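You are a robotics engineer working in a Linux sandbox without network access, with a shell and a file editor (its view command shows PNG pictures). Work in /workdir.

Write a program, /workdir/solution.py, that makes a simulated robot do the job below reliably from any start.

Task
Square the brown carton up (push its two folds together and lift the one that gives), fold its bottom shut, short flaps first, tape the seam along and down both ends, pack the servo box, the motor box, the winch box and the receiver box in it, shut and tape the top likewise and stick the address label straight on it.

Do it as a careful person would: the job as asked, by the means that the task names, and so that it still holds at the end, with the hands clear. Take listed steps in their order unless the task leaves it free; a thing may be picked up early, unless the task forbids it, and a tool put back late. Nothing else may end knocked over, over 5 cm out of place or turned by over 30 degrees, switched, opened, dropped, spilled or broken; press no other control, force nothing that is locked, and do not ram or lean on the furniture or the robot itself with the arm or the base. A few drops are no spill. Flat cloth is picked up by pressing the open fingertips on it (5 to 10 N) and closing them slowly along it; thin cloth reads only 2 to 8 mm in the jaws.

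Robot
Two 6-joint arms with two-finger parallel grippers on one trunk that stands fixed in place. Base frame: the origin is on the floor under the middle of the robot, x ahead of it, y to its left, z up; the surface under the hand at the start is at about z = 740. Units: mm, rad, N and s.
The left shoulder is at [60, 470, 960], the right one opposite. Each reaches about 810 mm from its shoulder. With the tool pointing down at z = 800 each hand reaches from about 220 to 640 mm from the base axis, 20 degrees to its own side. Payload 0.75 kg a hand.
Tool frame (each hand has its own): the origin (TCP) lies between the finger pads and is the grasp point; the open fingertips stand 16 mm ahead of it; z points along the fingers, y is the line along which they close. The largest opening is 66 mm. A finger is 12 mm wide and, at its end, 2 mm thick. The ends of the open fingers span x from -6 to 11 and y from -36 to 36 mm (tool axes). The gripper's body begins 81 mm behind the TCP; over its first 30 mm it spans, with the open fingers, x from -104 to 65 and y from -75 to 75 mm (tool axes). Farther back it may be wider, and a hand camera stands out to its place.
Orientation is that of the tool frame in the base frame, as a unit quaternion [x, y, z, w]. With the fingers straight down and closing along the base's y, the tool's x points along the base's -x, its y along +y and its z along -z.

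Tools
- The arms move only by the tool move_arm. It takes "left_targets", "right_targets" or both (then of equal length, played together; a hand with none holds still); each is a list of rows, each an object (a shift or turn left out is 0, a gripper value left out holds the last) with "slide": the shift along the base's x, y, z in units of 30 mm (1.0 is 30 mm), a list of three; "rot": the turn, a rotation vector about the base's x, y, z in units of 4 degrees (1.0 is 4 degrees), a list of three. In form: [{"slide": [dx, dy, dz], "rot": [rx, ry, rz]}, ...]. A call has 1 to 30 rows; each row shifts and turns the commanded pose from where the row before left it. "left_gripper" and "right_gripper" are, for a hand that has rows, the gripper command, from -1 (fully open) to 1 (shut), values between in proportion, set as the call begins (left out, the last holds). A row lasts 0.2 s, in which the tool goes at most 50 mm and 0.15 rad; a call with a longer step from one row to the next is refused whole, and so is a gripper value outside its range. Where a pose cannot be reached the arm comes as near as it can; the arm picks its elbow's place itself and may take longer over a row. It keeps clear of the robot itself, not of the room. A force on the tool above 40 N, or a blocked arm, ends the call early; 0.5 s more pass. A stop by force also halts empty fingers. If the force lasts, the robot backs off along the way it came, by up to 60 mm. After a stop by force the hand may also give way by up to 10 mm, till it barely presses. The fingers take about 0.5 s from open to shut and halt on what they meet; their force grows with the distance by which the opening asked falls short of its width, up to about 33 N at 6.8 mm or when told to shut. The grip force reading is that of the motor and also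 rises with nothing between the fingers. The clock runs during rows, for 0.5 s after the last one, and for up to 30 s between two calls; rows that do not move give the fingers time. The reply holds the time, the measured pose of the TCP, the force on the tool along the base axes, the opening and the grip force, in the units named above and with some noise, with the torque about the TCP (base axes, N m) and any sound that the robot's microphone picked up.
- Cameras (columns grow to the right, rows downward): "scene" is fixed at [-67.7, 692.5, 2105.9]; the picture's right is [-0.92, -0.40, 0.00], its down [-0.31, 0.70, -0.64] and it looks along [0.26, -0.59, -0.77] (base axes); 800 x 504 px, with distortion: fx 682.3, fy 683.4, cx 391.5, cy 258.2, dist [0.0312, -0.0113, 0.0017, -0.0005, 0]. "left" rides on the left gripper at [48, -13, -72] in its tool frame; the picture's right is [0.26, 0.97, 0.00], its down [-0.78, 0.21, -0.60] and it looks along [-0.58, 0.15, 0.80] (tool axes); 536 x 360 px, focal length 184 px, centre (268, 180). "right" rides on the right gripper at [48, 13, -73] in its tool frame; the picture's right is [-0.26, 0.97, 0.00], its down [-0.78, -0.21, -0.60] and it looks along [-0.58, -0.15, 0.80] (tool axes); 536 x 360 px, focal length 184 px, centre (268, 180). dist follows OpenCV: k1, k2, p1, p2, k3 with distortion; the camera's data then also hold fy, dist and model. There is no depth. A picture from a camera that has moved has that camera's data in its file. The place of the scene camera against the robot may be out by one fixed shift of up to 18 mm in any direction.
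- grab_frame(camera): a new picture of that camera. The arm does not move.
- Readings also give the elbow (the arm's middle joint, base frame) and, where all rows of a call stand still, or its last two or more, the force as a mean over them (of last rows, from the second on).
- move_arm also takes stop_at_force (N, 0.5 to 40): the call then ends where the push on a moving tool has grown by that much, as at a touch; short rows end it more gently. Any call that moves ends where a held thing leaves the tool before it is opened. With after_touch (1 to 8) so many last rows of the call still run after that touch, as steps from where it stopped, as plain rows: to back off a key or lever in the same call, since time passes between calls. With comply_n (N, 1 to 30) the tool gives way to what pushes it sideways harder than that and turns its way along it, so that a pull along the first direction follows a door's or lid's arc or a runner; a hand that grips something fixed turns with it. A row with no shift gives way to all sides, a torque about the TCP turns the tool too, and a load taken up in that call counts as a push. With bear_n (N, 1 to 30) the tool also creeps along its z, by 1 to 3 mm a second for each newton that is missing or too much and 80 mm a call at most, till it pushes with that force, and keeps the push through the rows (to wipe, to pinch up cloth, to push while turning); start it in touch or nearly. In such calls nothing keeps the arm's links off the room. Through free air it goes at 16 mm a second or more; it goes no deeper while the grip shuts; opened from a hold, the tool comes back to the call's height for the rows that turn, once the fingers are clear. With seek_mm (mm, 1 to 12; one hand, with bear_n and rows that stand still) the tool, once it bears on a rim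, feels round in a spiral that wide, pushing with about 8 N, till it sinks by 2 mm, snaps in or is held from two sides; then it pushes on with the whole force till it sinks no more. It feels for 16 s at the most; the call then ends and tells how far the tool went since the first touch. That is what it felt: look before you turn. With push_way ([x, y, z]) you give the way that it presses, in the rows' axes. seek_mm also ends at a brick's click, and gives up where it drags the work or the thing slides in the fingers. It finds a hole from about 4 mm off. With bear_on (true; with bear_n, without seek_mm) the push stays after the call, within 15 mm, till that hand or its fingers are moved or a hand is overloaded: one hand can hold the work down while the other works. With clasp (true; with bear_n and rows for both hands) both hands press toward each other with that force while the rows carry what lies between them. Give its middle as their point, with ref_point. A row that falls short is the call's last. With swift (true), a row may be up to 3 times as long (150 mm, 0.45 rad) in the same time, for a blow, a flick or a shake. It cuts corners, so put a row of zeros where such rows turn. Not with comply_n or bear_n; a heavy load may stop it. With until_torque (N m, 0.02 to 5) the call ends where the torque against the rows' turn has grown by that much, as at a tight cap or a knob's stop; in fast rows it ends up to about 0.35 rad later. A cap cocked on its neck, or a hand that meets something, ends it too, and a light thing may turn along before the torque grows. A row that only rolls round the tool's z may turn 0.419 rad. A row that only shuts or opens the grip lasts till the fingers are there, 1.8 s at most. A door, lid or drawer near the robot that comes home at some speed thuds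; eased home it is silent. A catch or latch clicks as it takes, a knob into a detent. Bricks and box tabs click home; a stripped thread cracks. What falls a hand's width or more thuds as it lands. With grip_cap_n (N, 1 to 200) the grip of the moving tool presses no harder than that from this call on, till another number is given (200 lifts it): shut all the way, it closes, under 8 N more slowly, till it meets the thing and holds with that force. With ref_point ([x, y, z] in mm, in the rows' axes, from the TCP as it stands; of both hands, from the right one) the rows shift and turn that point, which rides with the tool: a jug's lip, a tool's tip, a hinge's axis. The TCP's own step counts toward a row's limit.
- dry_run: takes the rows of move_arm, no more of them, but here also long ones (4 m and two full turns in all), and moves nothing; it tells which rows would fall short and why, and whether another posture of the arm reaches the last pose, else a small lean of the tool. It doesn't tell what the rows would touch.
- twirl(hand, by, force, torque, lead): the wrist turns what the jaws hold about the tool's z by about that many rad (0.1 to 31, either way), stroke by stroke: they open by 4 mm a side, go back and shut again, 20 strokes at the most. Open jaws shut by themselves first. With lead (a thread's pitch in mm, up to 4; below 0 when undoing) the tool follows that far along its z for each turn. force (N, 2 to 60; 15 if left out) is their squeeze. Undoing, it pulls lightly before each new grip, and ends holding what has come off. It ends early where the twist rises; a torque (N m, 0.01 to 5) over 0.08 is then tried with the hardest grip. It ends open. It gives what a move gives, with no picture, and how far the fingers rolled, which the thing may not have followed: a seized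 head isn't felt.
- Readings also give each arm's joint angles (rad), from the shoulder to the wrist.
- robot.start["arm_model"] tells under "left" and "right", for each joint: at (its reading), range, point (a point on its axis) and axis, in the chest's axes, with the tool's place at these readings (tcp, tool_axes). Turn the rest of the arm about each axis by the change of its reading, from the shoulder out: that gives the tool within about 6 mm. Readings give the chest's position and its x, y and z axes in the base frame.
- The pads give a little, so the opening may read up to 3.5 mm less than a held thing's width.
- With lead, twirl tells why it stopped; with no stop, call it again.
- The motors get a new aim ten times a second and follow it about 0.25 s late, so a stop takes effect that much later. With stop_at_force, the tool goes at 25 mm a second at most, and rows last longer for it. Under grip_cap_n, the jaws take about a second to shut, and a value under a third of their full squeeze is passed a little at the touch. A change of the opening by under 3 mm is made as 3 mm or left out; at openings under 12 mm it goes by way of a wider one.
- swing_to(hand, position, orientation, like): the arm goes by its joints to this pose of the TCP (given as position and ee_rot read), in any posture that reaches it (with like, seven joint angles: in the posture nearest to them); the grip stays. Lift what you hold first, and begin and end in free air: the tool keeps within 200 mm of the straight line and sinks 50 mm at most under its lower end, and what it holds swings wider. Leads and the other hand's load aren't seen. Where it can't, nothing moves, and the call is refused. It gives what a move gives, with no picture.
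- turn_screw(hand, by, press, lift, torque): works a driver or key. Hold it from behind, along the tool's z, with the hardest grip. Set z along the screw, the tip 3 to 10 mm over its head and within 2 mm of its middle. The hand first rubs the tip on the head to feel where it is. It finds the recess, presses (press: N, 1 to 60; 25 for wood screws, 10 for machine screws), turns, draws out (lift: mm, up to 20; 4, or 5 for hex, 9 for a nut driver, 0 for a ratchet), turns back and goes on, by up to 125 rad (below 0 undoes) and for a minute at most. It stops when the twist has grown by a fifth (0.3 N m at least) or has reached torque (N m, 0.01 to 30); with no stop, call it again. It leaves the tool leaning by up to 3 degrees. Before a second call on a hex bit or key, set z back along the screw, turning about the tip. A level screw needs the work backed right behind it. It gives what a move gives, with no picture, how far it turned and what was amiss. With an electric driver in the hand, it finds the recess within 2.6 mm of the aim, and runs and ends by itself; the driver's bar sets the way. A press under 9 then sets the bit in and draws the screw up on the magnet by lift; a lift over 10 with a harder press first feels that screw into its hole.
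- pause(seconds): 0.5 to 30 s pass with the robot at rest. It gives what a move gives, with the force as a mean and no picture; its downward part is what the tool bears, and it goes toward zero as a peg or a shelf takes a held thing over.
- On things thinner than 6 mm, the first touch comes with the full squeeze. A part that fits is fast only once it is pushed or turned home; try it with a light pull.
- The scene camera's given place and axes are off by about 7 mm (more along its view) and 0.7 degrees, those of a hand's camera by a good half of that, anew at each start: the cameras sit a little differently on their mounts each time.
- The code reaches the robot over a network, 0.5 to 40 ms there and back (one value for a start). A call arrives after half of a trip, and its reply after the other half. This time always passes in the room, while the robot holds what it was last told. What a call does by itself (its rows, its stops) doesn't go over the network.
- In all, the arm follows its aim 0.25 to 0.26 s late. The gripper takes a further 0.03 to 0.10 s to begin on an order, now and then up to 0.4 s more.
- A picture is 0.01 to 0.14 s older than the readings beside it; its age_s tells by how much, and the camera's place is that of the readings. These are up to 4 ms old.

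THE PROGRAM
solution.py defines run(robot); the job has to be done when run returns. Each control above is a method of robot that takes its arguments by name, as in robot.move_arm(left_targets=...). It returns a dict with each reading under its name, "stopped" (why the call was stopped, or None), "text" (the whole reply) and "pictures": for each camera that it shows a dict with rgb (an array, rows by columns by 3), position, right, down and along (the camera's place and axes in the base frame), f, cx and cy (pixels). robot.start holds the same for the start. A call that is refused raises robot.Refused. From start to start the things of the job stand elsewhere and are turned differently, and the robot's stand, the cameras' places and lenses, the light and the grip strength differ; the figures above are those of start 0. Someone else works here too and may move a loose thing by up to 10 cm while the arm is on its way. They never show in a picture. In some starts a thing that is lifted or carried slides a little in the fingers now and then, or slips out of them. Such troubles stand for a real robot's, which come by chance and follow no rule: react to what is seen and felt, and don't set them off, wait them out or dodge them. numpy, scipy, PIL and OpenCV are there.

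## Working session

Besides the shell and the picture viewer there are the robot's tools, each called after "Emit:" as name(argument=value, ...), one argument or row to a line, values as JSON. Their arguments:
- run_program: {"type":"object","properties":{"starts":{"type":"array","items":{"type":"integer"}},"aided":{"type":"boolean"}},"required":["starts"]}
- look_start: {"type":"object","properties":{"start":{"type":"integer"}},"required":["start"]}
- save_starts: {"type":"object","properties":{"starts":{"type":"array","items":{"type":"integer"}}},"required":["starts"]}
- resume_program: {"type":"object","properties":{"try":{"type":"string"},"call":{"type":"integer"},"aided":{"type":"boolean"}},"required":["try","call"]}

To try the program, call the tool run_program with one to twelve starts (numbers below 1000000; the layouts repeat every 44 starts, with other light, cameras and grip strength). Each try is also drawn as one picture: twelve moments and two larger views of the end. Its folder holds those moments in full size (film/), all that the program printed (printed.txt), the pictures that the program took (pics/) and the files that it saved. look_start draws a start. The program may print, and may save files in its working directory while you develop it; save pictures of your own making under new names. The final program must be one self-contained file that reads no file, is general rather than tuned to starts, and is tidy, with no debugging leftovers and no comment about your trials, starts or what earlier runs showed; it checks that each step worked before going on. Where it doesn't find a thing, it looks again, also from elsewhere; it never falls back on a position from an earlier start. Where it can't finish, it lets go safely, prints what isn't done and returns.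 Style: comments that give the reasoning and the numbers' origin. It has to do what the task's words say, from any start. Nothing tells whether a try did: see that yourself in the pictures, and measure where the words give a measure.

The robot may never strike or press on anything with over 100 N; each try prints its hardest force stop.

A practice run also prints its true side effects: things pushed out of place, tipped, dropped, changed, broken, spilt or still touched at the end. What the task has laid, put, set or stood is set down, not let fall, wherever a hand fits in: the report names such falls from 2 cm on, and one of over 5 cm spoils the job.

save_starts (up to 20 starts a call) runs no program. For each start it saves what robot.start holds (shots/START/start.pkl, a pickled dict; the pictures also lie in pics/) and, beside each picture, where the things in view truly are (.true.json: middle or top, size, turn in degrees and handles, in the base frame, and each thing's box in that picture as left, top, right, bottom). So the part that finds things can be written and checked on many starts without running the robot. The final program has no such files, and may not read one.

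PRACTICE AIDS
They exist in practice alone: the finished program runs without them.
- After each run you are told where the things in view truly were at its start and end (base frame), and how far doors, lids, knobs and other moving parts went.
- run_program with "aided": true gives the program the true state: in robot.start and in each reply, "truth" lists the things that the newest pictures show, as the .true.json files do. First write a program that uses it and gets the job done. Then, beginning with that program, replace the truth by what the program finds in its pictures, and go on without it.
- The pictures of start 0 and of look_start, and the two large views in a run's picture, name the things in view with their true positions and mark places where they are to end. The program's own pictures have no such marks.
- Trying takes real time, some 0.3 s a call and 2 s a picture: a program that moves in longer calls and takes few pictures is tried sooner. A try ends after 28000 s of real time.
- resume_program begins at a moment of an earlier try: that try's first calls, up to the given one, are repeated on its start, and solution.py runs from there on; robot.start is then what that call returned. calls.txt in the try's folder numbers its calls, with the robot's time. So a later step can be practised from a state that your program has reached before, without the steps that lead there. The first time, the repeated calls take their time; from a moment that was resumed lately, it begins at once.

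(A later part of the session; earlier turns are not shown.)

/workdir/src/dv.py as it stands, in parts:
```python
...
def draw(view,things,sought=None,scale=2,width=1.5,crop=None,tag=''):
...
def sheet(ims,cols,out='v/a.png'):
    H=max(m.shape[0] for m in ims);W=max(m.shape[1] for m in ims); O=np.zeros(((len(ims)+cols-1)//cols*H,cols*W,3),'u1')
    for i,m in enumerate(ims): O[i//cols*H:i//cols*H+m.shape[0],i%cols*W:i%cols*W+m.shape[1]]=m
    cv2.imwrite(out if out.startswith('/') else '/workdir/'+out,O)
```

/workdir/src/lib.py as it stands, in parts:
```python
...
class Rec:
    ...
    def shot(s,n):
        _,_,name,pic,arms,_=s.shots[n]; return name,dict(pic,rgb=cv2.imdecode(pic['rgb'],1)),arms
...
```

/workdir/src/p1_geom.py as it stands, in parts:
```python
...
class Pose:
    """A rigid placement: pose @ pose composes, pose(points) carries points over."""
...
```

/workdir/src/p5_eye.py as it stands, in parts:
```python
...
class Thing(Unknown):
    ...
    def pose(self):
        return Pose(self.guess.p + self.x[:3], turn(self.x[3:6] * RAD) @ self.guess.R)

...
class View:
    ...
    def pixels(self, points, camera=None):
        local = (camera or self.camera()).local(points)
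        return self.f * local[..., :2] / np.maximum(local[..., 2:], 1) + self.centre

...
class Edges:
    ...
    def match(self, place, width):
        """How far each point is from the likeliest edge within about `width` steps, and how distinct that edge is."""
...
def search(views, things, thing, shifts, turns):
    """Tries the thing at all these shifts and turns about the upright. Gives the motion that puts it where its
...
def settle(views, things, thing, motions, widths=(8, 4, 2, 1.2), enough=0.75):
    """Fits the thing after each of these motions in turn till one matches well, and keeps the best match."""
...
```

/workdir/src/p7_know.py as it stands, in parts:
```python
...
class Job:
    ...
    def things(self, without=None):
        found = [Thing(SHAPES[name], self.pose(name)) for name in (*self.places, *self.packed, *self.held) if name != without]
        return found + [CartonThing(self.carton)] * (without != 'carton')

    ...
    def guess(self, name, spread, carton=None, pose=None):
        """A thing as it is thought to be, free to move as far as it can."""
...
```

View /workdir/runs/091_start1/film.png

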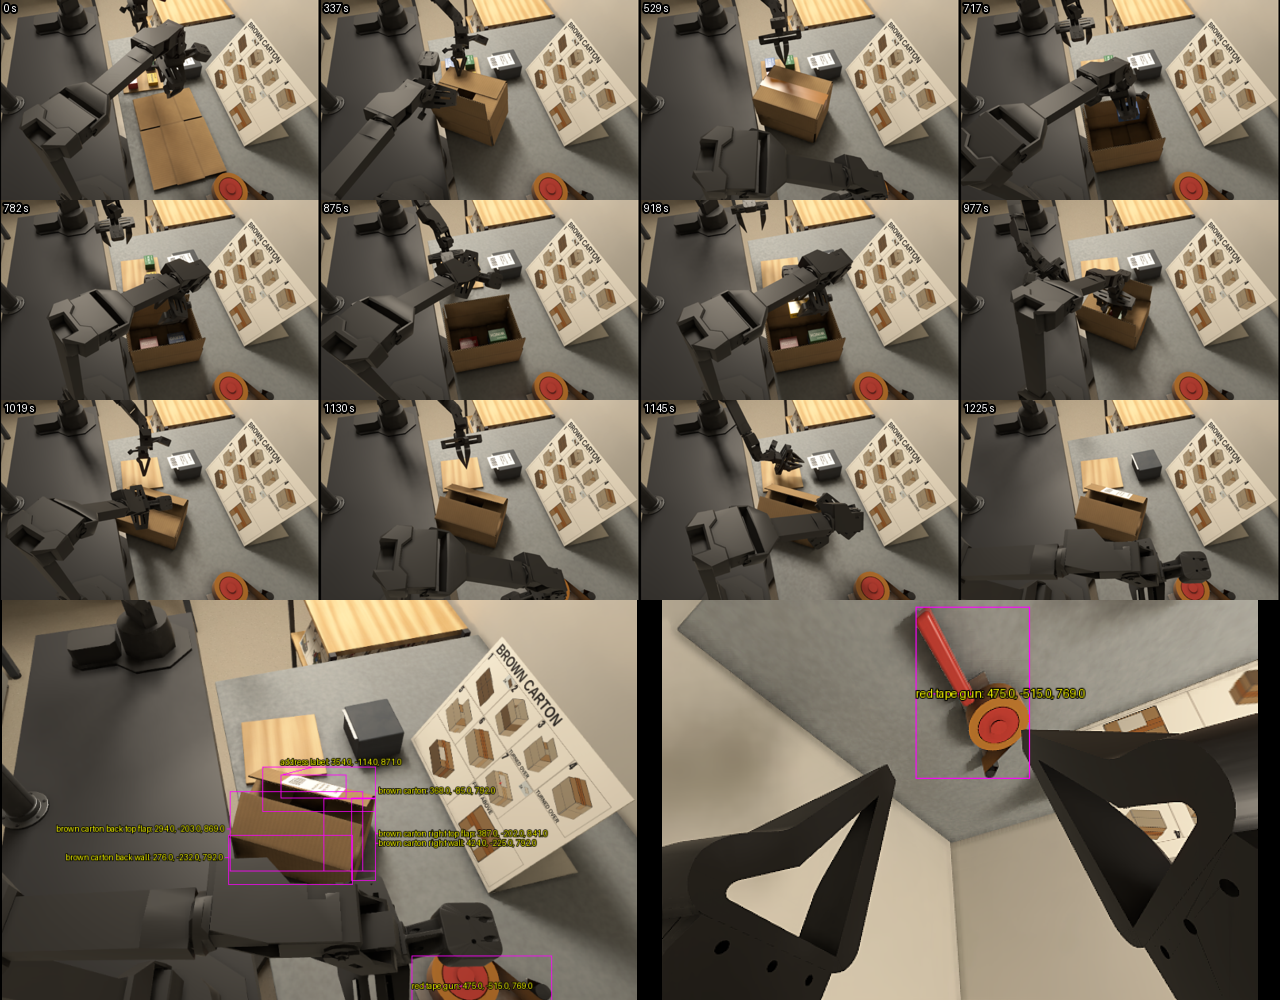

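```bash
cd /workdir; cat > lg.py <<'E'
# lg.py run [from [to]] [-a]: the log without the uneventful lines
import sys,re,glob
a=[x for x in sys.argv[1:] if x!='-a']; every='-a' in sys.argv
lo,hi=(list(map(int,a[1:]))+[0,10**6][len(a)-1:])[:2]
for f in sorted(glob.glob('/workdir/runs/'+(a[0].replace('/','_start') if '/' in a[0] else a[0]+'_*')+'/log.txt')):
    out=[]; n=0; last=None; print('#####',f.split('/')[-2])
    for l in open(f):
        l=l.rstrip(); m=re.match(r'[ =>!]*(\d+)',l); n=int(m[1]) if m else n
        if not lo<=n<=hi or not l: continue
        if l.startswith('gauge'):
            e=[abs(int(v)) for x in re.findall(r'err\[(.*?)\]',l) for v in x.split(',')]; out.append(l[:16]+' maxerr %d'%max(e or [0])); continue
        if re.match(r' +\d+ (track|hunt)',l):
            e=re.search(r'err\[(.*?)\] y(\S+)(?: W(\S+))?(.*)',l)
            big=e and (max(abs(int(v)) for v in e[1].split(','))>4 or abs(float(e[2]))>2 or abs(float(e[3] or 0))>3 or 'TILT' in e[4] or re.search(r'[fb][tb]=',e[4]))
            key=(l.split()[2],re.sub(r'\d+s$','',l.split('|')[-1]))
            if not every and (not(big or '!' in l or ' hunt ' in l) or key==last): continue
            last=key; l=' '+re.sub(r' +',' ',l.replace('track ','').replace('carton ','').replace('-0 ','0 ').replace('TILT','T')).strip()
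        elif re.match(r'\d+ t\d+ ',l):
            l=re.sub(r' t\d+ ',' ',l).strip()
            if out and re.match(r'\d+ [a-z_]+',out[-1]) and len(out[-1])<150: out[-1]+='; '+l; continue
        elif l.startswith('=='): l=' '.join(l.split()[:4])
        elif 'heard' in l:
            l=l.strip().replace('heard: ','').replace(', ','').replace('rip','r')
            if out and out[-1].startswith('>>') and 'stopped' not in out[-1]: out[-1]+=' '+l[2:]; continue
        elif 'stopped' in l: l=re.sub(r'; the comm.*?( L\[|$)',r'\1',l.strip())
        out.append(l[:170])
    print('\n'.join(out))
E
python lg.py 091/0; python lg.py 091/5; python lg.py 091/9
```

```text
##### 091_start0
gauge [1,1,0] bo maxerr 3
== 39 stage 0
41 crack_carton 21 0
     left room 5 (-65, 18, -150) slack 25 q5 1.0
>>64 stopped in row 3 (left hand): the force on the tool passed its limit at 40 N (the readings are  L[-5,19,1] R[-3,-1,3]
69 crack_carton 24 0
>>91 stopped in row 2 (left hand): the force on the tool passed its limit at 40 N (the readings are  L[5,-14,3] R[-4,-2,4]
 96 slr 250/67%/2.4 l[333,-324,766] y-3 W16 fb7 lt-5 lb-10 bt5 bb7 | err[2,-14,12] y-4 W8 lb=0
 96 hunt slr 246/71%/1.5 l[332,-324,766] y-2 W17 fb14 lt-8 lb-14 bt5 bb6 rb6 | err[1,-14,12] y-3 W8 fb=0 lt=0 lb=0 3s
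 96 slr 250/70%/1.9 l[331,-324,766] y-2 W17 fb16 lt-10 lb-14 bt5 bb7 rb9 | err[1,-13,12] y-3 W8 fb=0 lt=0 lb=0 rb=0
96 open_carton
     left room 2 (-77, 30, 120) slack 64 q5 0.6
     left room 3 (-103, 30, 180) slack 52 q5 0.8
 134 slr 278/89%/1.9 l[340,-299,824] y2 W76 rt6 | err[-2,-5,-2] y2 W-0
134 tip_up bottom [343,-295]
 140 slr 221/89%/1.9 l[341,-299,824] y2 W74 fb18 rt5 | err[0,1,-2] y0 W-1 fb=0
 153 sr 203/91%/3.0 b[344,-298,876] y10 W71 lb-6 rb4 | err[-18,-7,-7] y3 W3 T[-1. -0. 0.2]
153 square_up
== 180 stage 1
183 shift_carton [343,-275]
 201 slr 390/85%/3.3 b[331,-263,876] y46 W89 | err[2,-5,-1] y0 W5
201 fold_shorts; 219 fold_first_long
>>235 stopped in row 8 (left hand): the force on the tool passed its limit at 40 N (the readings are  L[0,5,-2] R[1,1,3]
 241 slr 387/48%/2.0! b[323,-257,876] y46 W88 lb99 bb90 rb100 | err[-2,3,-1] y-5 W0 lb=64 bb=-12 rb=62
 241 hunt slr 329/16%/2.9! b[323,-257,876] y46 W88 lb99 bb90 rb100 | err[-2,3,-1] y-5 W0 lb=64 bb=-12 rb=62 4s
 244 slrr 590/50%/1.5! b[323,-257,876] y46 W88 lb99 bb90 rb100 | err[-3,3,-1] y-5 W0 lb=64 bb=-12 rb=62
 244 hunt slrr 514/73%/1.0 b[326,-259,876] y52 W87 lb122 bb-14 rb62 | err[-1,0,-1] y0 W0 lb=64 5s
248 shift_carton [343,-275]; 264 fold_shorts
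     left room 6 (-63, 55, -90) slack 24 q5 0.5
289 fold_first_long
 310 slr 379/50%/2.0! b[343,-270,876] y52 W88 lb95 bb90 rt-8 rb101 | err[5,9,-1] y0 W0 lb=64 bb=-17 rb=63
 310 hunt slr 395/43%/1.6! b[343,-270,876] y52 W88 lb95 bb90 rt-8 rb101 | err[5,9,-1] y0 W0 lb=64 bb=-17 rb=63 4s
 313 slrr 570/51%/1.4! b[343,-270,876] y52 W88 lb95 bb90 rt-8 rb101 | err[5,9,-1] y0 W0 lb=64 bb=-17 rb=63
 313 hunt slrr 549/68%/0.9 b[339,-279,876] y51 W88 lb94 bt-6 bb-19 rt-8 rb62 | err[0,1,-1] y0 W0 lb=64 5s
 317 slr 407/58%/1.9 b[356,-248,876] y50 W92 lb58 bt-6 bb-15 rt-8 rb62 | err[-10,-10,-1] y-4 W6 bb=-2
 317 hunt slr 381/93%/0.9 b[362,-240,876] y55 W87 lb57 bb-5 rt-8 rb62 | err[-4,-2,-1] y1 W1 0s
317 shift_carton [343,-275]; 335 fold_shorts
     left room 4 (-63, 55, -90) slack 28 q5 0.5
>>343 stopped in row 6 (left hand): the arm was blocked L[-4,-2,-4] R[4,1,-3]
  !!343 fold_shorts: Trouble('the left arm met something on its way') line [275]
 346 slr 298/5%/4.8! b[343,-273,876] y52 W87 lb57 bb-7 rt-8 rb62 | err[67,86,-105] y-75 W2 T[-0.2 0.9 -0.3]
 346 hunt slr 246/13%/5.4! b[343,-273,876] y52 W87 lb57 bb-7 rt-8 rb62 | err[67,86,-105] y-75 W2 T[-0.2 0.9 -0.3] 2s
 348 slrr 441/4%/4.1! b[343,-273,876] y52 W87 lb57 bb-7 rt-8 rb62 | err[108,118,-123] y-47 W-3 bt=16 bb=-18 T[-0.2 0.9 -0.3]
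 348 hunt slrr 379/17%/6.5! b[343,-273,876] y52 W87 lb57 bb-7 rt-8 rb62 | err[108,118,-123] y-47 W-3 bt=16 bb=-18 T[-0.2 0.9 -0.3] 2s
>>349 stopped in row 14 (left hand): the held thing left the tool L[-1,5,-2] R[3,1,1]
 349 slrr 441/4%/4.1! b[343,-273,876] y52 W87 lb57 bb-7 rt-8 rb62 | err[101,110,-118] y-15 W-2 bb=0 T[-0.1 0.9 -0.5]
 349 hunt slrr 379/17%/6.6! b[343,-273,876] y52 W87 lb57 bb-7 rt-8 rb62 | err[101,110,-118] y-15 W-2 bb=0 T[-0.1 0.9 -0.5] 2s
 351 slrrr 620/4%/3.7! b[343,-273,876] y52 W87 lb57 bb-7 rt-8 rb62 | err[-2,105,-2] y-64 W0 bt=6 T[0. 1. 0.2]
 351 hunt slrrr 558/14%/2.5! b[343,-273,876] y52 W87 lb57 bb-7 rt-8 rb62 | err[-2,105,-2] y-64 W0 bt=6 T[0. 1. 0.2] 3s
 351 slrrr 617/4%/3.8! b[343,-273,876] y52 W87 lb57 bb-7 rt-8 rb62 | err[-2,105,-2] y-64 W0 bt=6 T[0. 1. 0.2]
 351 hunt slrrr 559/14%/2.5! b[343,-273,876] y52 W87 lb57 bb-7 rt-8 rb62 | err[-2,105,-2] y-64 W0 bt=6 T[0. 1. 0.2] 3s
 353 slrrrr 791/3%/3.3! b[343,-273,876] y52 W87 lb57 bb-7 rt-8 rb62 | err[-7,101,12] y-50 W0 bt=6 T[-0. 1. 0.1]
 353 hunt slrrrr 742/10%/2.9! b[343,-273,876] y52 W87 lb57 bb-7 rt-8 rb62 | err[-7,101,12] y-50 W0 bt=6 T[-0. 1. 0.1] 3s
 358 slrrrrl 973/4%/2.7! b[343,-273,876] y52 W87 lb57 bb-7 rt-8 rb62 | err[-7,101,12] y-50 W0 bt=6 T[-0. 1. 0.1]
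 358 hunt slrrrrl 790/10%/2.4! b[343,-273,876] y52 W87 lb57 bb-7 rt-8 rb62 | err[-7,101,12] y-50 W0 bt=6 T[-0. 1. 0.1] 3s
FAILED Trouble('the carton is not to be seen') 8 min cpu 66
##### 091_start5
gauge [2,4,0] bo maxerr 3
== 39 stage 0
41 crack_carton 21 0; 65 open_carton; 93 tip_up bottom [345,-229]
>>105 stopped in row 2 (right hand): the force on the tool passed its limit at 47 N (the readings are L[5,-4,1] R[5,6,2]
!!105 tip_up: Trouble('the right hand was stopped or lost its hold') line [176]
 107 sr 214/9%/5.8! l[397,-259,824] y0 W75 rb-6 | err[17,-21,-68] y-12 W0 T[-1. -0. 0.2]
 107 hunt sr 241/23%/4.8! l[397,-259,824] y0 W75 rb-6 | err[17,-21,-68] y-12 W0 T[-1. -0. 0.2] 2s
 110 srr 313/8%/5.3! l[397,-259,824] y0 W75 rb-6 | err[71,-27,-63] y24 W-5 T[-1. 0. 0.2]
 110 hunt srr 313/27%/3.8! l[397,-259,824] y0 W75 rb-6 | err[71,-27,-63] y24 W-5 T[-1. 0. 0.2] 3s
 113 srrl 398/6%/4.8! l[397,-259,824] y0 W75 rb-6 | err[78,-24,-52] y28 W-5 T[-1. 0. 0.]
 113 hunt srrl 459/16%/2.6! l[397,-259,824] y0 W75 rb-6 | err[78,-24,-52] y28 W-5 T[-1. 0. 0.] 4s
 115 srrlr 524/6%/3.8! l[397,-259,824] y0 W75 rb-6 | err[78,-24,-52] y28 W-5 T[-1. 0. -0.]
 115 hunt srrlr 533/14%/2.4! l[397,-259,824] y0 W75 rb-6 | err[78,-24,-52] y28 W-5 T[-1. 0. -0.] 4s
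 117 srrlrl 644/7%/3.7! l[397,-259,824] y0 W75 rb-6 | err[106,-11,-52] y13 W-5 T[-1. 0. -0.]
 117 hunt srrlrl 703/13%/1.6! l[397,-259,824] y0 W75 rb-6 | err[106,-11,-52] y13 W-5 T[-1. 0. -0.] 5s
 119 srrlrlr 721/6%/3.9! l[397,-259,824] y0 W75 rb-6 | err[106,-11,-52] y13 W-5 T[-1. 0. 0.]
 119 hunt srrlrlr 699/12%/2.1! l[397,-259,824] y0 W75 rb-6 | err[106,-11,-52] y13 W-5 T[-1. 0. 0.] 5s
 121 srrlrlrl 805/5%/4.2! l[397,-259,824] y0 W75 rb-6 | err[51,-13,-69] y6 W-4 bt=12 T[-1. -0.1 -0.1]
 121 hunt srrlrlrl 919/12%/1.2! l[397,-259,824] y0 W75 rb-6 | err[51,-13,-69] y6 W-4 bt=12 T[-1. -0.1 -0.1] 6s
FAILED Trouble('the carton is not to be seen') 4 min cpu 46
##### 091_start9
 41 gun sr 152/35%/2.7! [490,-541,769] y12 | err[25,12,0] y2
 41 hunt gun sr 146/92%/1.0 [464,-545,769] y10 | err[-1,8,0] y0 0s
 41 gun sr 146/96%/1.9 [463,-545,769] y10 | err[-2,8,0] y0
gauge [3,3,0] bo maxerr 5
== 41 stage 0
43 crack_carton 21 0; 66 open_carton
 92 slr 266/19%/6.6! l[445,-224,809] y-1 W52 | err[-4,-10,-18] y-1 W-26
 92 hunt slr 199/93%/1.5 l[452,-213,826] y0 W80 fb-6 | err[2,2,-1] y0 W2 3s
 92 hunt board slr 65/97%/1.1 [388,114,744] y0 | err[-2,0,0] y0 0s
92 tip_up bottom [397,-176]; 110 square_up
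== 132 stage 1
135 shift_carton [397,-155]
 152 slr 521/70%/1.8 b[403,-166,876] y51 W86 | err[-4,17,0] y7 W14 T[-1. 0. -0.1]
152 fold_shorts
 179 slr 275/12%/3.8! b[416,-179,876] y51 W72 lb90 bb-6 rb90 | err[46,-1,-1] y-48 W45 lb=1 rb=1
 179 hunt slr 278/24%/3.8! b[416,-179,876] y51 W72 lb90 bb-6 rb90 | err[46,-1,-1] y-48 W45 lb=1 rb=1 4s
 182 slrl 378/14%/2.9! b[416,-179,876] y51 W72 lb90 bb-6 rb90 | err[46,-1,-1] y-48 W45 lb=1 rb=1
 182 hunt slrl 374/30%/5.0! b[416,-179,876] y51 W72 lb90 bb-6 rb90 | err[46,-1,-1] y-48 W45 lb=1 rb=1 5s
 184 slrll 500/12%/2.6! b[416,-179,876] y51 W72 lb90 bb-6 rb90 | err[46,-2,-1] y-48 W46 lb=1 rb=1
 184 hunt slrll 474/34%/2.0! b[416,-179,876] y51 W72 lb90 bb-6 rb90 | err[46,-2,-1] y-48 W46 lb=1 rb=1 5s
 186 slrlll 602/9%/2.6! b[416,-179,876] y51 W72 lb90 bb-6 rb90 | err[46,-2,-1] y-48 W46 lb=1 rb=1
 186 hunt slrlll 542/37%/2.8! b[416,-179,876] y51 W72 lb90 bb-6 rb90 | err[46,-2,-1] y-48 W46 lb=1 rb=1 6s
 190 slr 418/11%/2.6! b[416,-179,876] y51 W72 lb90 bb-6 rb90 | err[72,-9,-1] y-47 W20 lb=1 rb=1
 190 hunt slr 399/42%/2.5! b[416,-179,876] y51 W72 lb90 bb-6 rb90 | err[72,-9,-1] y-47 W20 lb=1 rb=1 4s
 192 slrr 597/9%/2.2! b[416,-179,876] y51 W72 lb90 bb-6 rb90 | err[72,-9,-1] y-47 W20 lb=1 rb=1
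 192 hunt slrr 459/54%/2.6 b[354,-173,876] y99 W59 ft6 fb6 bb-4 | err[9,-2,-1] y1 W7 fb=-1 4s
192 shift_carton [397,-155]
 214 hunt receiver slr 39/100%/2.1 [433,66,761] y-4 | err[-3,0,0] y-1 0s
214 fold_shorts
>>232 stopped in row 24 (right hand): the force on the tool passed its limit at 40 N (the readings ar L[-1,-1,0] R[-3,-3,2]
>>233 stopped in row 11 (right hand): the force on the tool passed its limit at 40 N (the readings ar L[-1,-2,2] R[4,1,5]
 237 slr 390/30%/3.4! b[389,-133,876] y51 W68 lb90 bb-8 rb90 | err[19,41,-1] y-23 W19 lb=1 bb=-27 rb=38
 237 hunt slr 440/50%/1.4! b[389,-133,876] y51 W68 lb90 bb-8 rb90 | err[19,41,-1] y-23 W19 lb=1 bb=-27 rb=38 4s
 240 slrl 499/26%/2.2! b[389,-133,876] y51 W68 lb90 bb-8 rb90 | err[19,40,-1] y-23 W19 lb=1 bb=-26 rb=37
 240 hunt slrl 490/55%/1.1 b[368,-173,876] y74 W50 bb-25 rb13 | err[-1,-1,-1] y0 W1 rb=37 5s
244 shift_carton [397,-155]; 262 fold_shorts
>>277 stopped in row 24 (right hand): the force on the tool passed its limit at 40 N (the readings ar L[-4,7,-3] R[-4,-6,-2]
>>278 stopped in row 9 (right hand): the force on the tool passed its limit at 40 N (the readings are L[-2,2,0] R[-3,-3,1]
 282 slr 360/18%/2.4! b[396,-151,876] y51 W58 lb90 bb-17 rb90 | err[63,-1,-1] y-26 W-22 lb=-1 rb=21
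 282 hunt slr 309/81%/1.0 b[333,-152,876] y78 W79 bb-19 rb20 | err[0,-2,-1] y1 W-1 1s
287 shift_carton [397,-155]
 303 hunt slr 312/71%/1.5 b[387,-163,876] y58 W74 lb-5 bb-18 rb22 | err[1,0,-1] y1 W0 2s
303 fold_shorts
 318 slr 338/85%/1.6 b[385,-163,876] y57 W75 bb-26 rb19 | err[-1,0,-1] y0 W1 bb=-18
>>323 stopped in row 24 (right hand): the force on the tool passed its limit at 43 N (the readings ar L[-3,4,-1] R[-4,-4,-2]
>>324 stopped in row 9 (right hand): the force on the tool passed its limit at 40 N (the readings are L[0,0,2] R[-1,-2,0]
 328 slr 384/14%/2.9! b[385,-163,876] y57 W75 lb90 bb-26 rb90 | err[61,10,-1] y-25 W-9 lb=-1 rb=24
 328 hunt slr 333/69%/1.2 b[327,-175,876] y83 W83 fb-5 lb-4 bb-32 rb25 | err[3,-2,-1] y1 W-1 bb=-20 4s
333 shift_carton [397,-155]; 350 fold_shorts
>>367 stopped in row 24 (right hand): the force on the tool passed its limit at 43 N (the readings ar L[-1,6,-2] R[-5,-4,-2]
>>368 stopped in row 9 (right hand): the force on the tool passed its limit at 40 N (the readings are L[-1,2,0] R[0,-2,3]
 372 slr 316/19%/3.1! b[382,-166,876] y60 W76 lb90 bb-26 rb90 | err[54,27,-1] y-25 W1 lb=0 rb=27
 372 hunt slr 298/68%/1.0 b[330,-196,876] y87 W74 bb-27 rb10 | err[2,-3,-1] y1 W-1 rb=27 4s
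377 shift_carton [397,-155]
 394 hunt slr 361/70%/1.2 b[390,-150,876] y54 W73 fb-4 bb-22 rb20 | err[1,1,-1] y0 W0 2s
394 fold_shorts
 402 slr 332/87%/1.6 b[390,-151,876] y54 W74 bb-31 rb21 | err[0,0,-1] y0 W1 bb=-23
>>408 stopped in row 24 (right hand): the force on the tool passed its limit at 40 N (the readings ar L[0,3,0] R[-1,-1,3]
>>409 stopped in row 9 (right hand): the force on the tool passed its limit at 40 N (the readings are L[-1,1,1] R[-2,-2,2]
 413 slr 340/27%/3.0! b[390,-151,876] y54 W74 lb90 bb-31 rb90 | err[33,33,-1] y-23 W11 lb=1 rb=46
 413 hunt slr 296/71%/1.0 b[356,-184,876] y77 W63 fb-4 lb89 bb-25 rb89 | err[-1,1,-1] y1 W1 lb=1 rb=46 4s
413 fold_first_long
 430 slr 361/47%/1.7! b[356,-184,876] y77 W62 fb-4 lb82 bb90 rb92 | err[7,1,-1] y-4 W1 lb=-7 bb=-31 rb=37
 430 hunt slr 319/70%/1.0 b[350,-183,876] y82 W62 fb-4 lb84 bb-30 rb47 | err[1,1,-1] y1 W1 lb=-7 rb=37 4s
FAILED Trouble('one of its steps fails again and again') 10 min cpu 95
```

View /workdir/runs/091_start9/film.png

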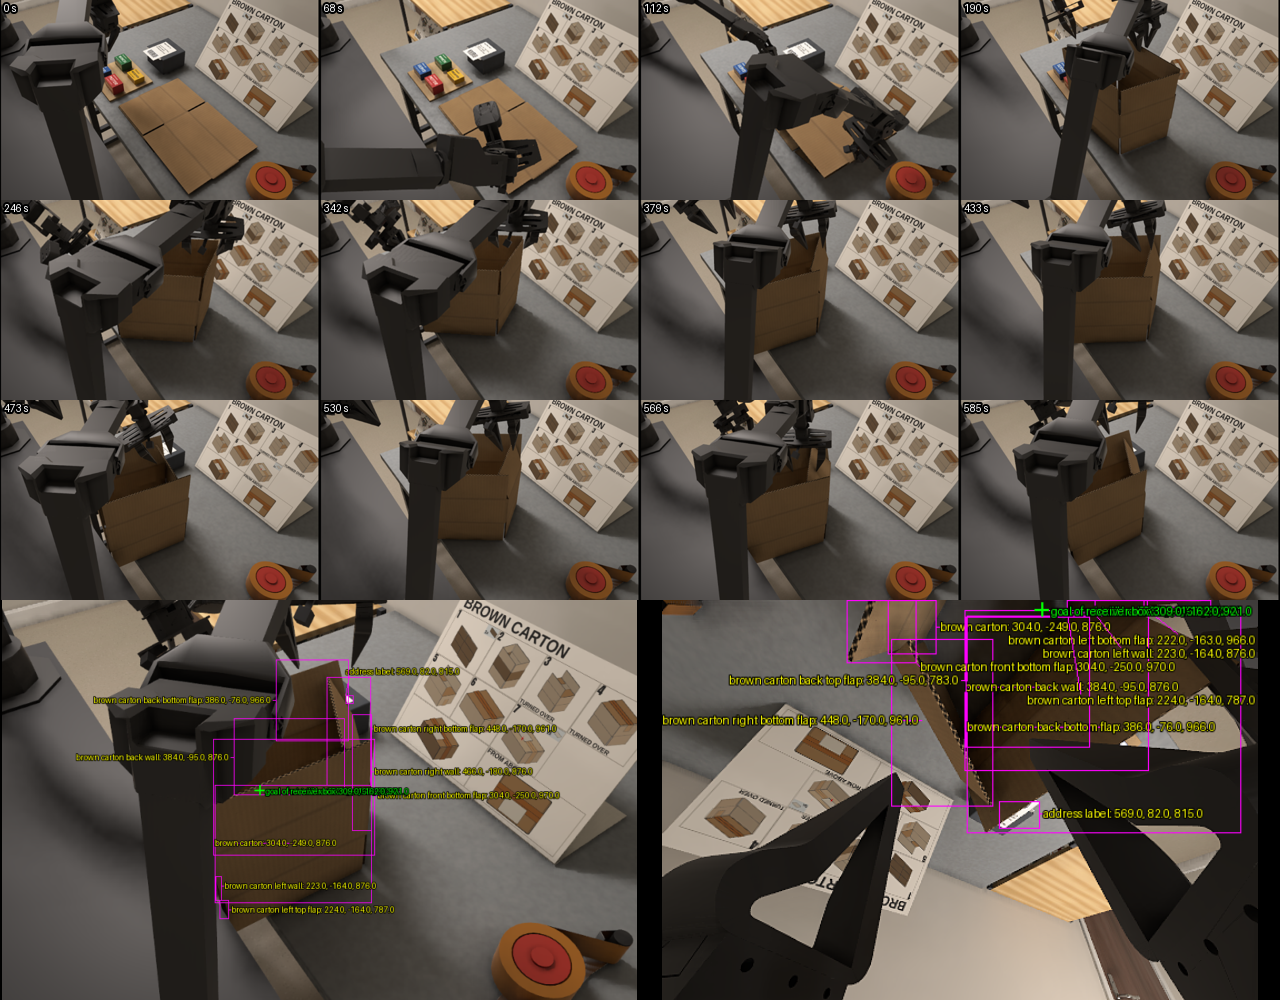

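```bash
cd /workdir; python lg.py 091/9 92 182 -a; python lg.py 091/0 41 245 -a; ls runs/091_start9 runs/091_start9/film; sed -n 128,180p runs/091_start9/calls.txt | cut -c1-100 | head -12
```

```text
##### 091_start9
 92 slr 266/19%/6.6! l[445,-224,809] y-1 W52 | err[-4,-10,-18] y-1 W-26
 92 hunt slr 199/93%/1.5 l[452,-213,826] y0 W80 fb-6 | err[2,2,-1] y0 W2 3s
 92 slr 196/93%/2.5 l[452,-213,826] y0 W80 fb-4 | err[3,2,-1] y1 W2
 92 hunt board slr 65/97%/1.1 [388,114,744] y0 | err[-2,0,0] y0 0s
92 tip_up bottom [397,-176]
 98 slr 287/94%/2.2 l[451,-217,825] y0 W77 fb-5 | err[2,1,-2] y0 W1
 110 sr 275/81%/2.9 b[391,-175,876] y9 W74 | err[1,-3,-1] y0 W2
110 square_up
 119 slr 437/83%/1.2 b[389,-174,876] y9 W73 | err[0,-1,-1] y0 W0
 132 slr 391/77%/1.6 b[388,-174,876] y8 W94 | err[0,0,-1] y0 W1
== 132 stage 1
 135 slr 385/78%/1.6 b[388,-174,876] y8 W94 | err[0,0,-1] y0 W1
135 shift_carton [397,-155]
 142 slr 461/84%/1.5 b[386,-174,876] y8 W94 | err[-2,-1,-1] y0 W0
 152 slr 521/70%/1.8 b[403,-166,876] y51 W86 | err[-4,17,0] y7 W14 T[-1. 0. -0.1]
152 fold_shorts
 162 slr 378/76%/1.7 b[417,-178,876] y51 W72 bb-5 | err[0,0,-1] y0 W0
 170 slr 377/81%/1.8 b[416,-179,876] y51 W72 bb-6 | err[-1,-2,-1] y0 W1
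 179 slr 275/12%/3.8! b[416,-179,876] y51 W72 lb90 bb-6 rb90 | err[46,-1,-1] y-48 W45 lb=1 rb=1
 179 hunt slr 278/24%/3.8! b[416,-179,876] y51 W72 lb90 bb-6 rb90 | err[46,-1,-1] y-48 W45 lb=1 rb=1 4s
 182 slrl 378/14%/2.9! b[416,-179,876] y51 W72 lb90 bb-6 rb90 | err[46,-1,-1] y-48 W45 lb=1 rb=1
 182 hunt slrl 374/30%/5.0! b[416,-179,876] y51 W72 lb90 bb-6 rb90 | err[46,-1,-1] y-48 W45 lb=1 rb=1 5s
##### 091_start0
 41 sr 261/99%/1.7 l[342,-353,746] y-5 W3 | err[-2,1,1] y0 W1
41 crack_carton 21 0
     left room 5 (-65, 18, -150) slack 25 q5 1.0
 58 slr 336/99%/1.1 l[343,-353,746] y-5 W3 | err[0,1,1] y0 W1
>>64 stopped in row 3 (left hand): the force on the tool passed its limit at 40 N (the readings are  L[-5,19,1] R[-3,-1,3]
 69 slr 325/95%/1.5 l[332,-353,750] y-4 W5 lb-6 | err[1,0,1] y1 W1
69 crack_carton 24 0
 85 slr 256/94%/1.8 l[332,-354,750] y-4 W5 lb-6 | err[2,0,1] y1 W1
>>91 stopped in row 2 (left hand): the force on the tool passed its limit at 40 N (the readings are  L[5,-14,3] R[-4,-2,4]
 96 slr 250/67%/2.4 l[333,-324,766] y-3 W16 fb7 lt-5 lb-10 bt5 bb7 | err[2,-14,12] y-4 W8 lb=0
 96 hunt slr 246/71%/1.5 l[332,-324,766] y-2 W17 fb14 lt-8 lb-14 bt5 bb6 rb6 | err[1,-14,12] y-3 W8 fb=0 lt=0 lb=0 3s
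 96 slr 250/70%/1.9 l[331,-324,766] y-2 W17 fb16 lt-10 lb-14 bt5 bb7 rb9 | err[1,-13,12] y-3 W8 fb=0 lt=0 lb=0 rb=0
96 open_carton
     left room 2 (-77, 30, 120) slack 64 q5 0.6
 107 slr 468/96%/1.7 l[340,-317,750] y2 W6 lt-9 lb-5 rt6 | err[-4,-1,1] y0 W1 lt=0
     left room 3 (-103, 30, 180) slack 52 q5 0.8
 119 slr 568/96%/1.3 l[345,-315,749] y2 W5 lt-9 lb-5 rt6 | err[1,1,-1] y0 W0 lt=0
 134 slr 278/89%/1.9 l[340,-299,824] y2 W76 rt6 | err[-2,-5,-2] y2 W-0
134 tip_up bottom [343,-295]
 140 slr 221/89%/1.9 l[341,-299,824] y2 W74 fb18 rt5 | err[0,1,-2] y0 W-1 fb=0
 153 sr 203/91%/3.0 b[344,-298,876] y10 W71 lb-6 rb4 | err[-18,-7,-7] y3 W3 T[-1. -0. 0.2]
153 square_up
 166 slr 403/94%/1.2 b[342,-290,876] y10 W69 | err[-2,0,-1] y0 W0
 180 slr 329/90%/1.7 b[342,-293,876] y9 W94 | err[-1,0,-1] y0 W0
== 180 stage 1
 183 slr 324/90%/1.7 b[343,-294,876] y9 W94 | err[0,0,-1] y0 W1
183 shift_carton [343,-275]
 189 slr 322/84%/2.1 b[342,-294,876] y9 W94 rb-4 | err[-1,-1,-1] y0 W1
 201 slr 390/85%/3.3 b[331,-263,876] y46 W89 | err[2,-5,-1] y0 W5
201 fold_shorts
 211 slr 345/88%/1.6 b[328,-259,876] y46 W86 bb-4 | err[-1,0,-1] y0 W1
 219 slr 265/70%/1.6 b[323,-256,876] y46 W88 lb98 bb-4 rb91 | err[-2,1,-1] y0 W0 rb=104
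219 fold_first_long
 231 slr 246/78%/1.8 b[323,-257,876] y46 W88 lb99 bb-5 rb100 | err[-1,1,-1] y0 W-0
>>235 stopped in row 8 (left hand): the force on the tool passed its limit at 40 N (the readings are  L[0,5,-2] R[1,1,3]
 241 slr 387/48%/2.0! b[323,-257,876] y46 W88 lb99 bb90 rb100 | err[-2,3,-1] y-5 W0 lb=64 bb=-12 rb=62
 241 hunt slr 329/16%/2.9! b[323,-257,876] y46 W88 lb99 bb90 rb100 | err[-2,3,-1] y-5 W0 lb=64 bb=-12 rb=62 4s
 244 slrr 590/50%/1.5! b[323,-257,876] y46 W88 lb99 bb90 rb100 | err[-3,3,-1] y-5 W0 lb=64 bb=-12 rb=62
 244 hunt slrr 514/73%/1.0 b[326,-259,876] y52 W87 lb122 bb-14 rb62 | err[-1,0,-1] y0 W0 lb=64 5s
 244 slrr 517/74%/1.3 b[325,-260,876] y52 W87 lb123 bt-4 bb-14 rb62 | err[-1,0,-1] y0 W0 lb=64
runs/091_start9:
calls.txt
film
film.png
log.txt
pics
printed.txt
rec.pkl
solution.py

runs/091_start9/film:
00_0s.png
01_68s.png
02_112s.png
03_190s.png
04_246s.png
05_342s.png
06_379s.png
07_433s.png
08_473s.png
09_530s.png
10_566s.png
11_585s.png
128 214.6 s move_arm
129 215.9 s move_arm
130 215.9 s grab_frame
131 215.9 s grab_frame
132 215.9 s grab_frame
133 216.2 s grab_frame
134 216.2 s grab_frame
135 216.2 s grab_frame
136 218.0 s move_arm
137 221.8 s move_arm
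138 222.5 s move_arm
139 223.2 s move_arm
```

```bash
cd /workdir; cat > vw.py <<'E'
# vw.py run:call[:k] ... [raw] : the views of a track record with the fitted model
import sys; sys.path.insert(0,'src'); from lib import *
ims=[]; raw='raw' in sys.argv; cams=[a[1:] for a in sys.argv if a[0]=='+']
for a in [a for a in sys.argv[1:] if ':' in a]:
    run,n,*k=a.split(':'); R=Rec(run); job,name,views=R.at(int(n),int(k[0]) if k else 0)
    thing=job.guess(name,8); things=job.things(name)+[thing]; m=settle(views,things,thing,[Pose()])
    for v in views:
        if cams and v.name[0] not in cams[0]: continue
        if raw:
            im=R.shot(v.call)[1]['rgb'][:,:,::-1].copy()
            if v.name=='scene':
                c=v.pixels(job.pose(name).p).astype(int); x=int(np.clip(c[0]-134,0,532)); y=int(np.clip(c[1]-90,0,324)); im=cv2.resize(im[y:y+180,x:x+268],None,fx=2,fy=2,interpolation=cv2.INTER_CUBIC)
            cv2.putText(im,f'{run} {v.call} {v.name}',(4,14),0,.5,(0,255,255)); ims.append(im)
        else: ims.append(draw(v,things,[thing],2 if v.name=='scene' else 1,crop=(536,360),tag=f'{run} {v.call} {v.name} {m.part:.2f}'))
sheet(ims,3 if len(ims)!=4 else 2)
E
python vw.py 091/1:226 091/0:241 091/9:152
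```

```text
(no output)
```

View /workdir/v/a.png

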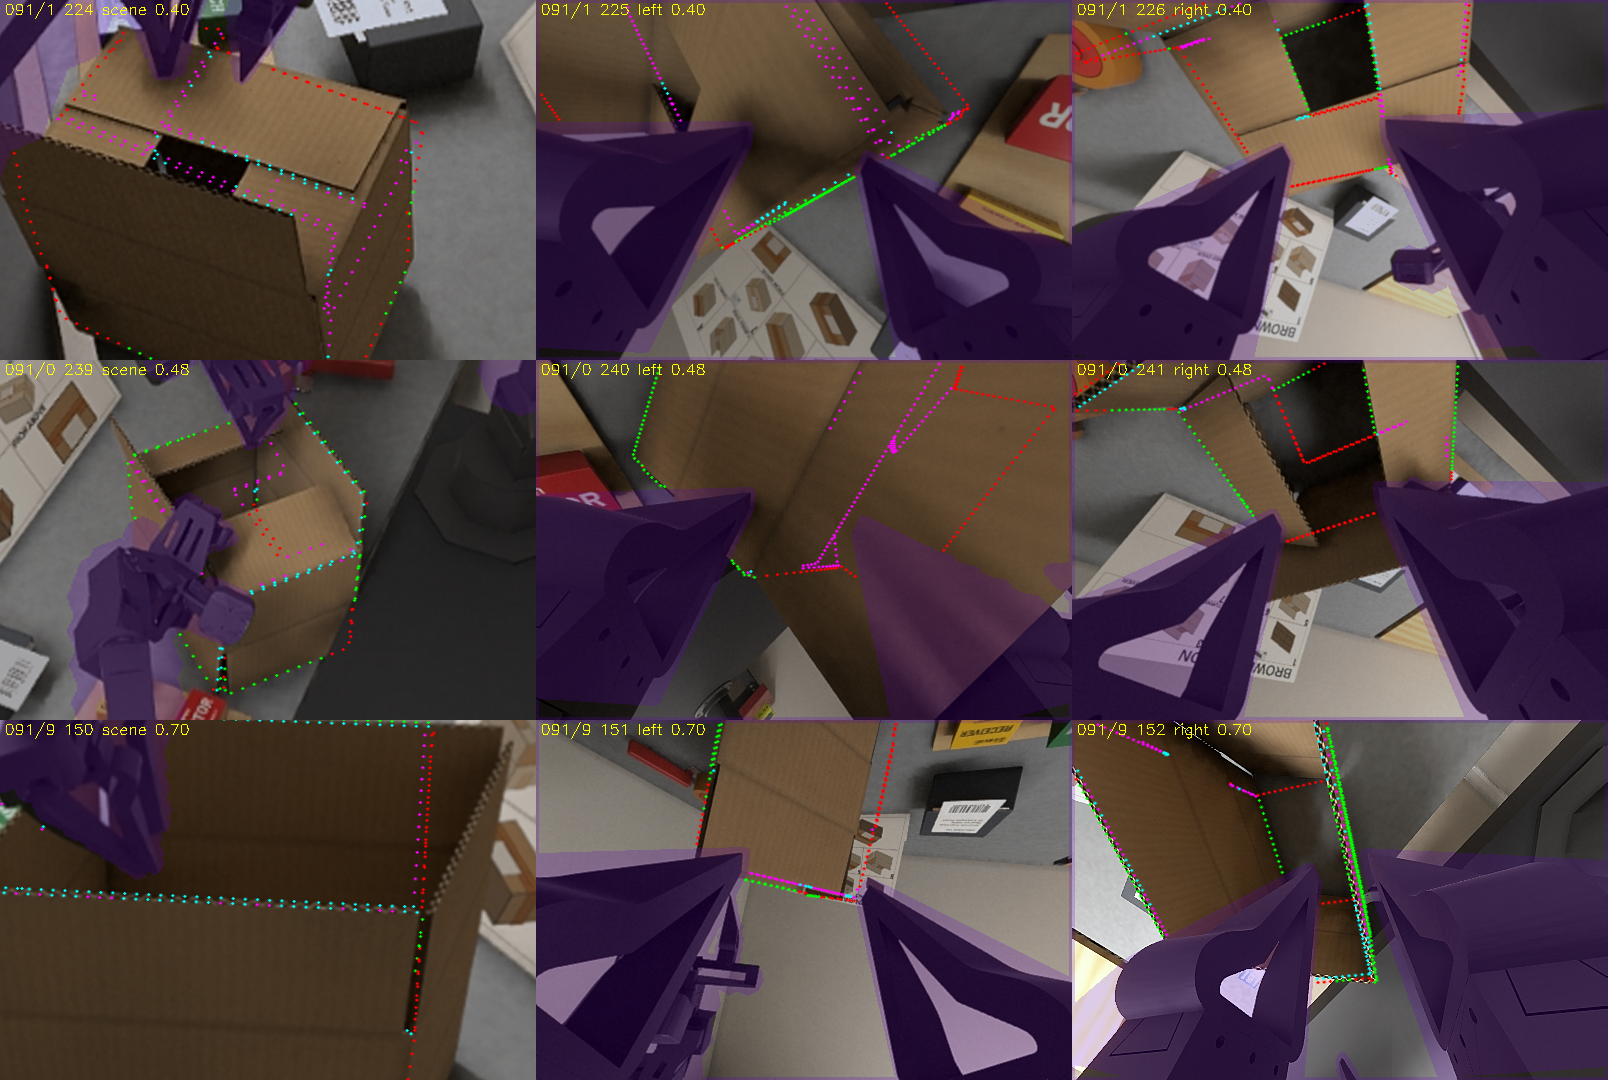

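```bash
cd /workdir; python vw.py 091/9:132 091/1:191:2
```

```text
(no output)
```

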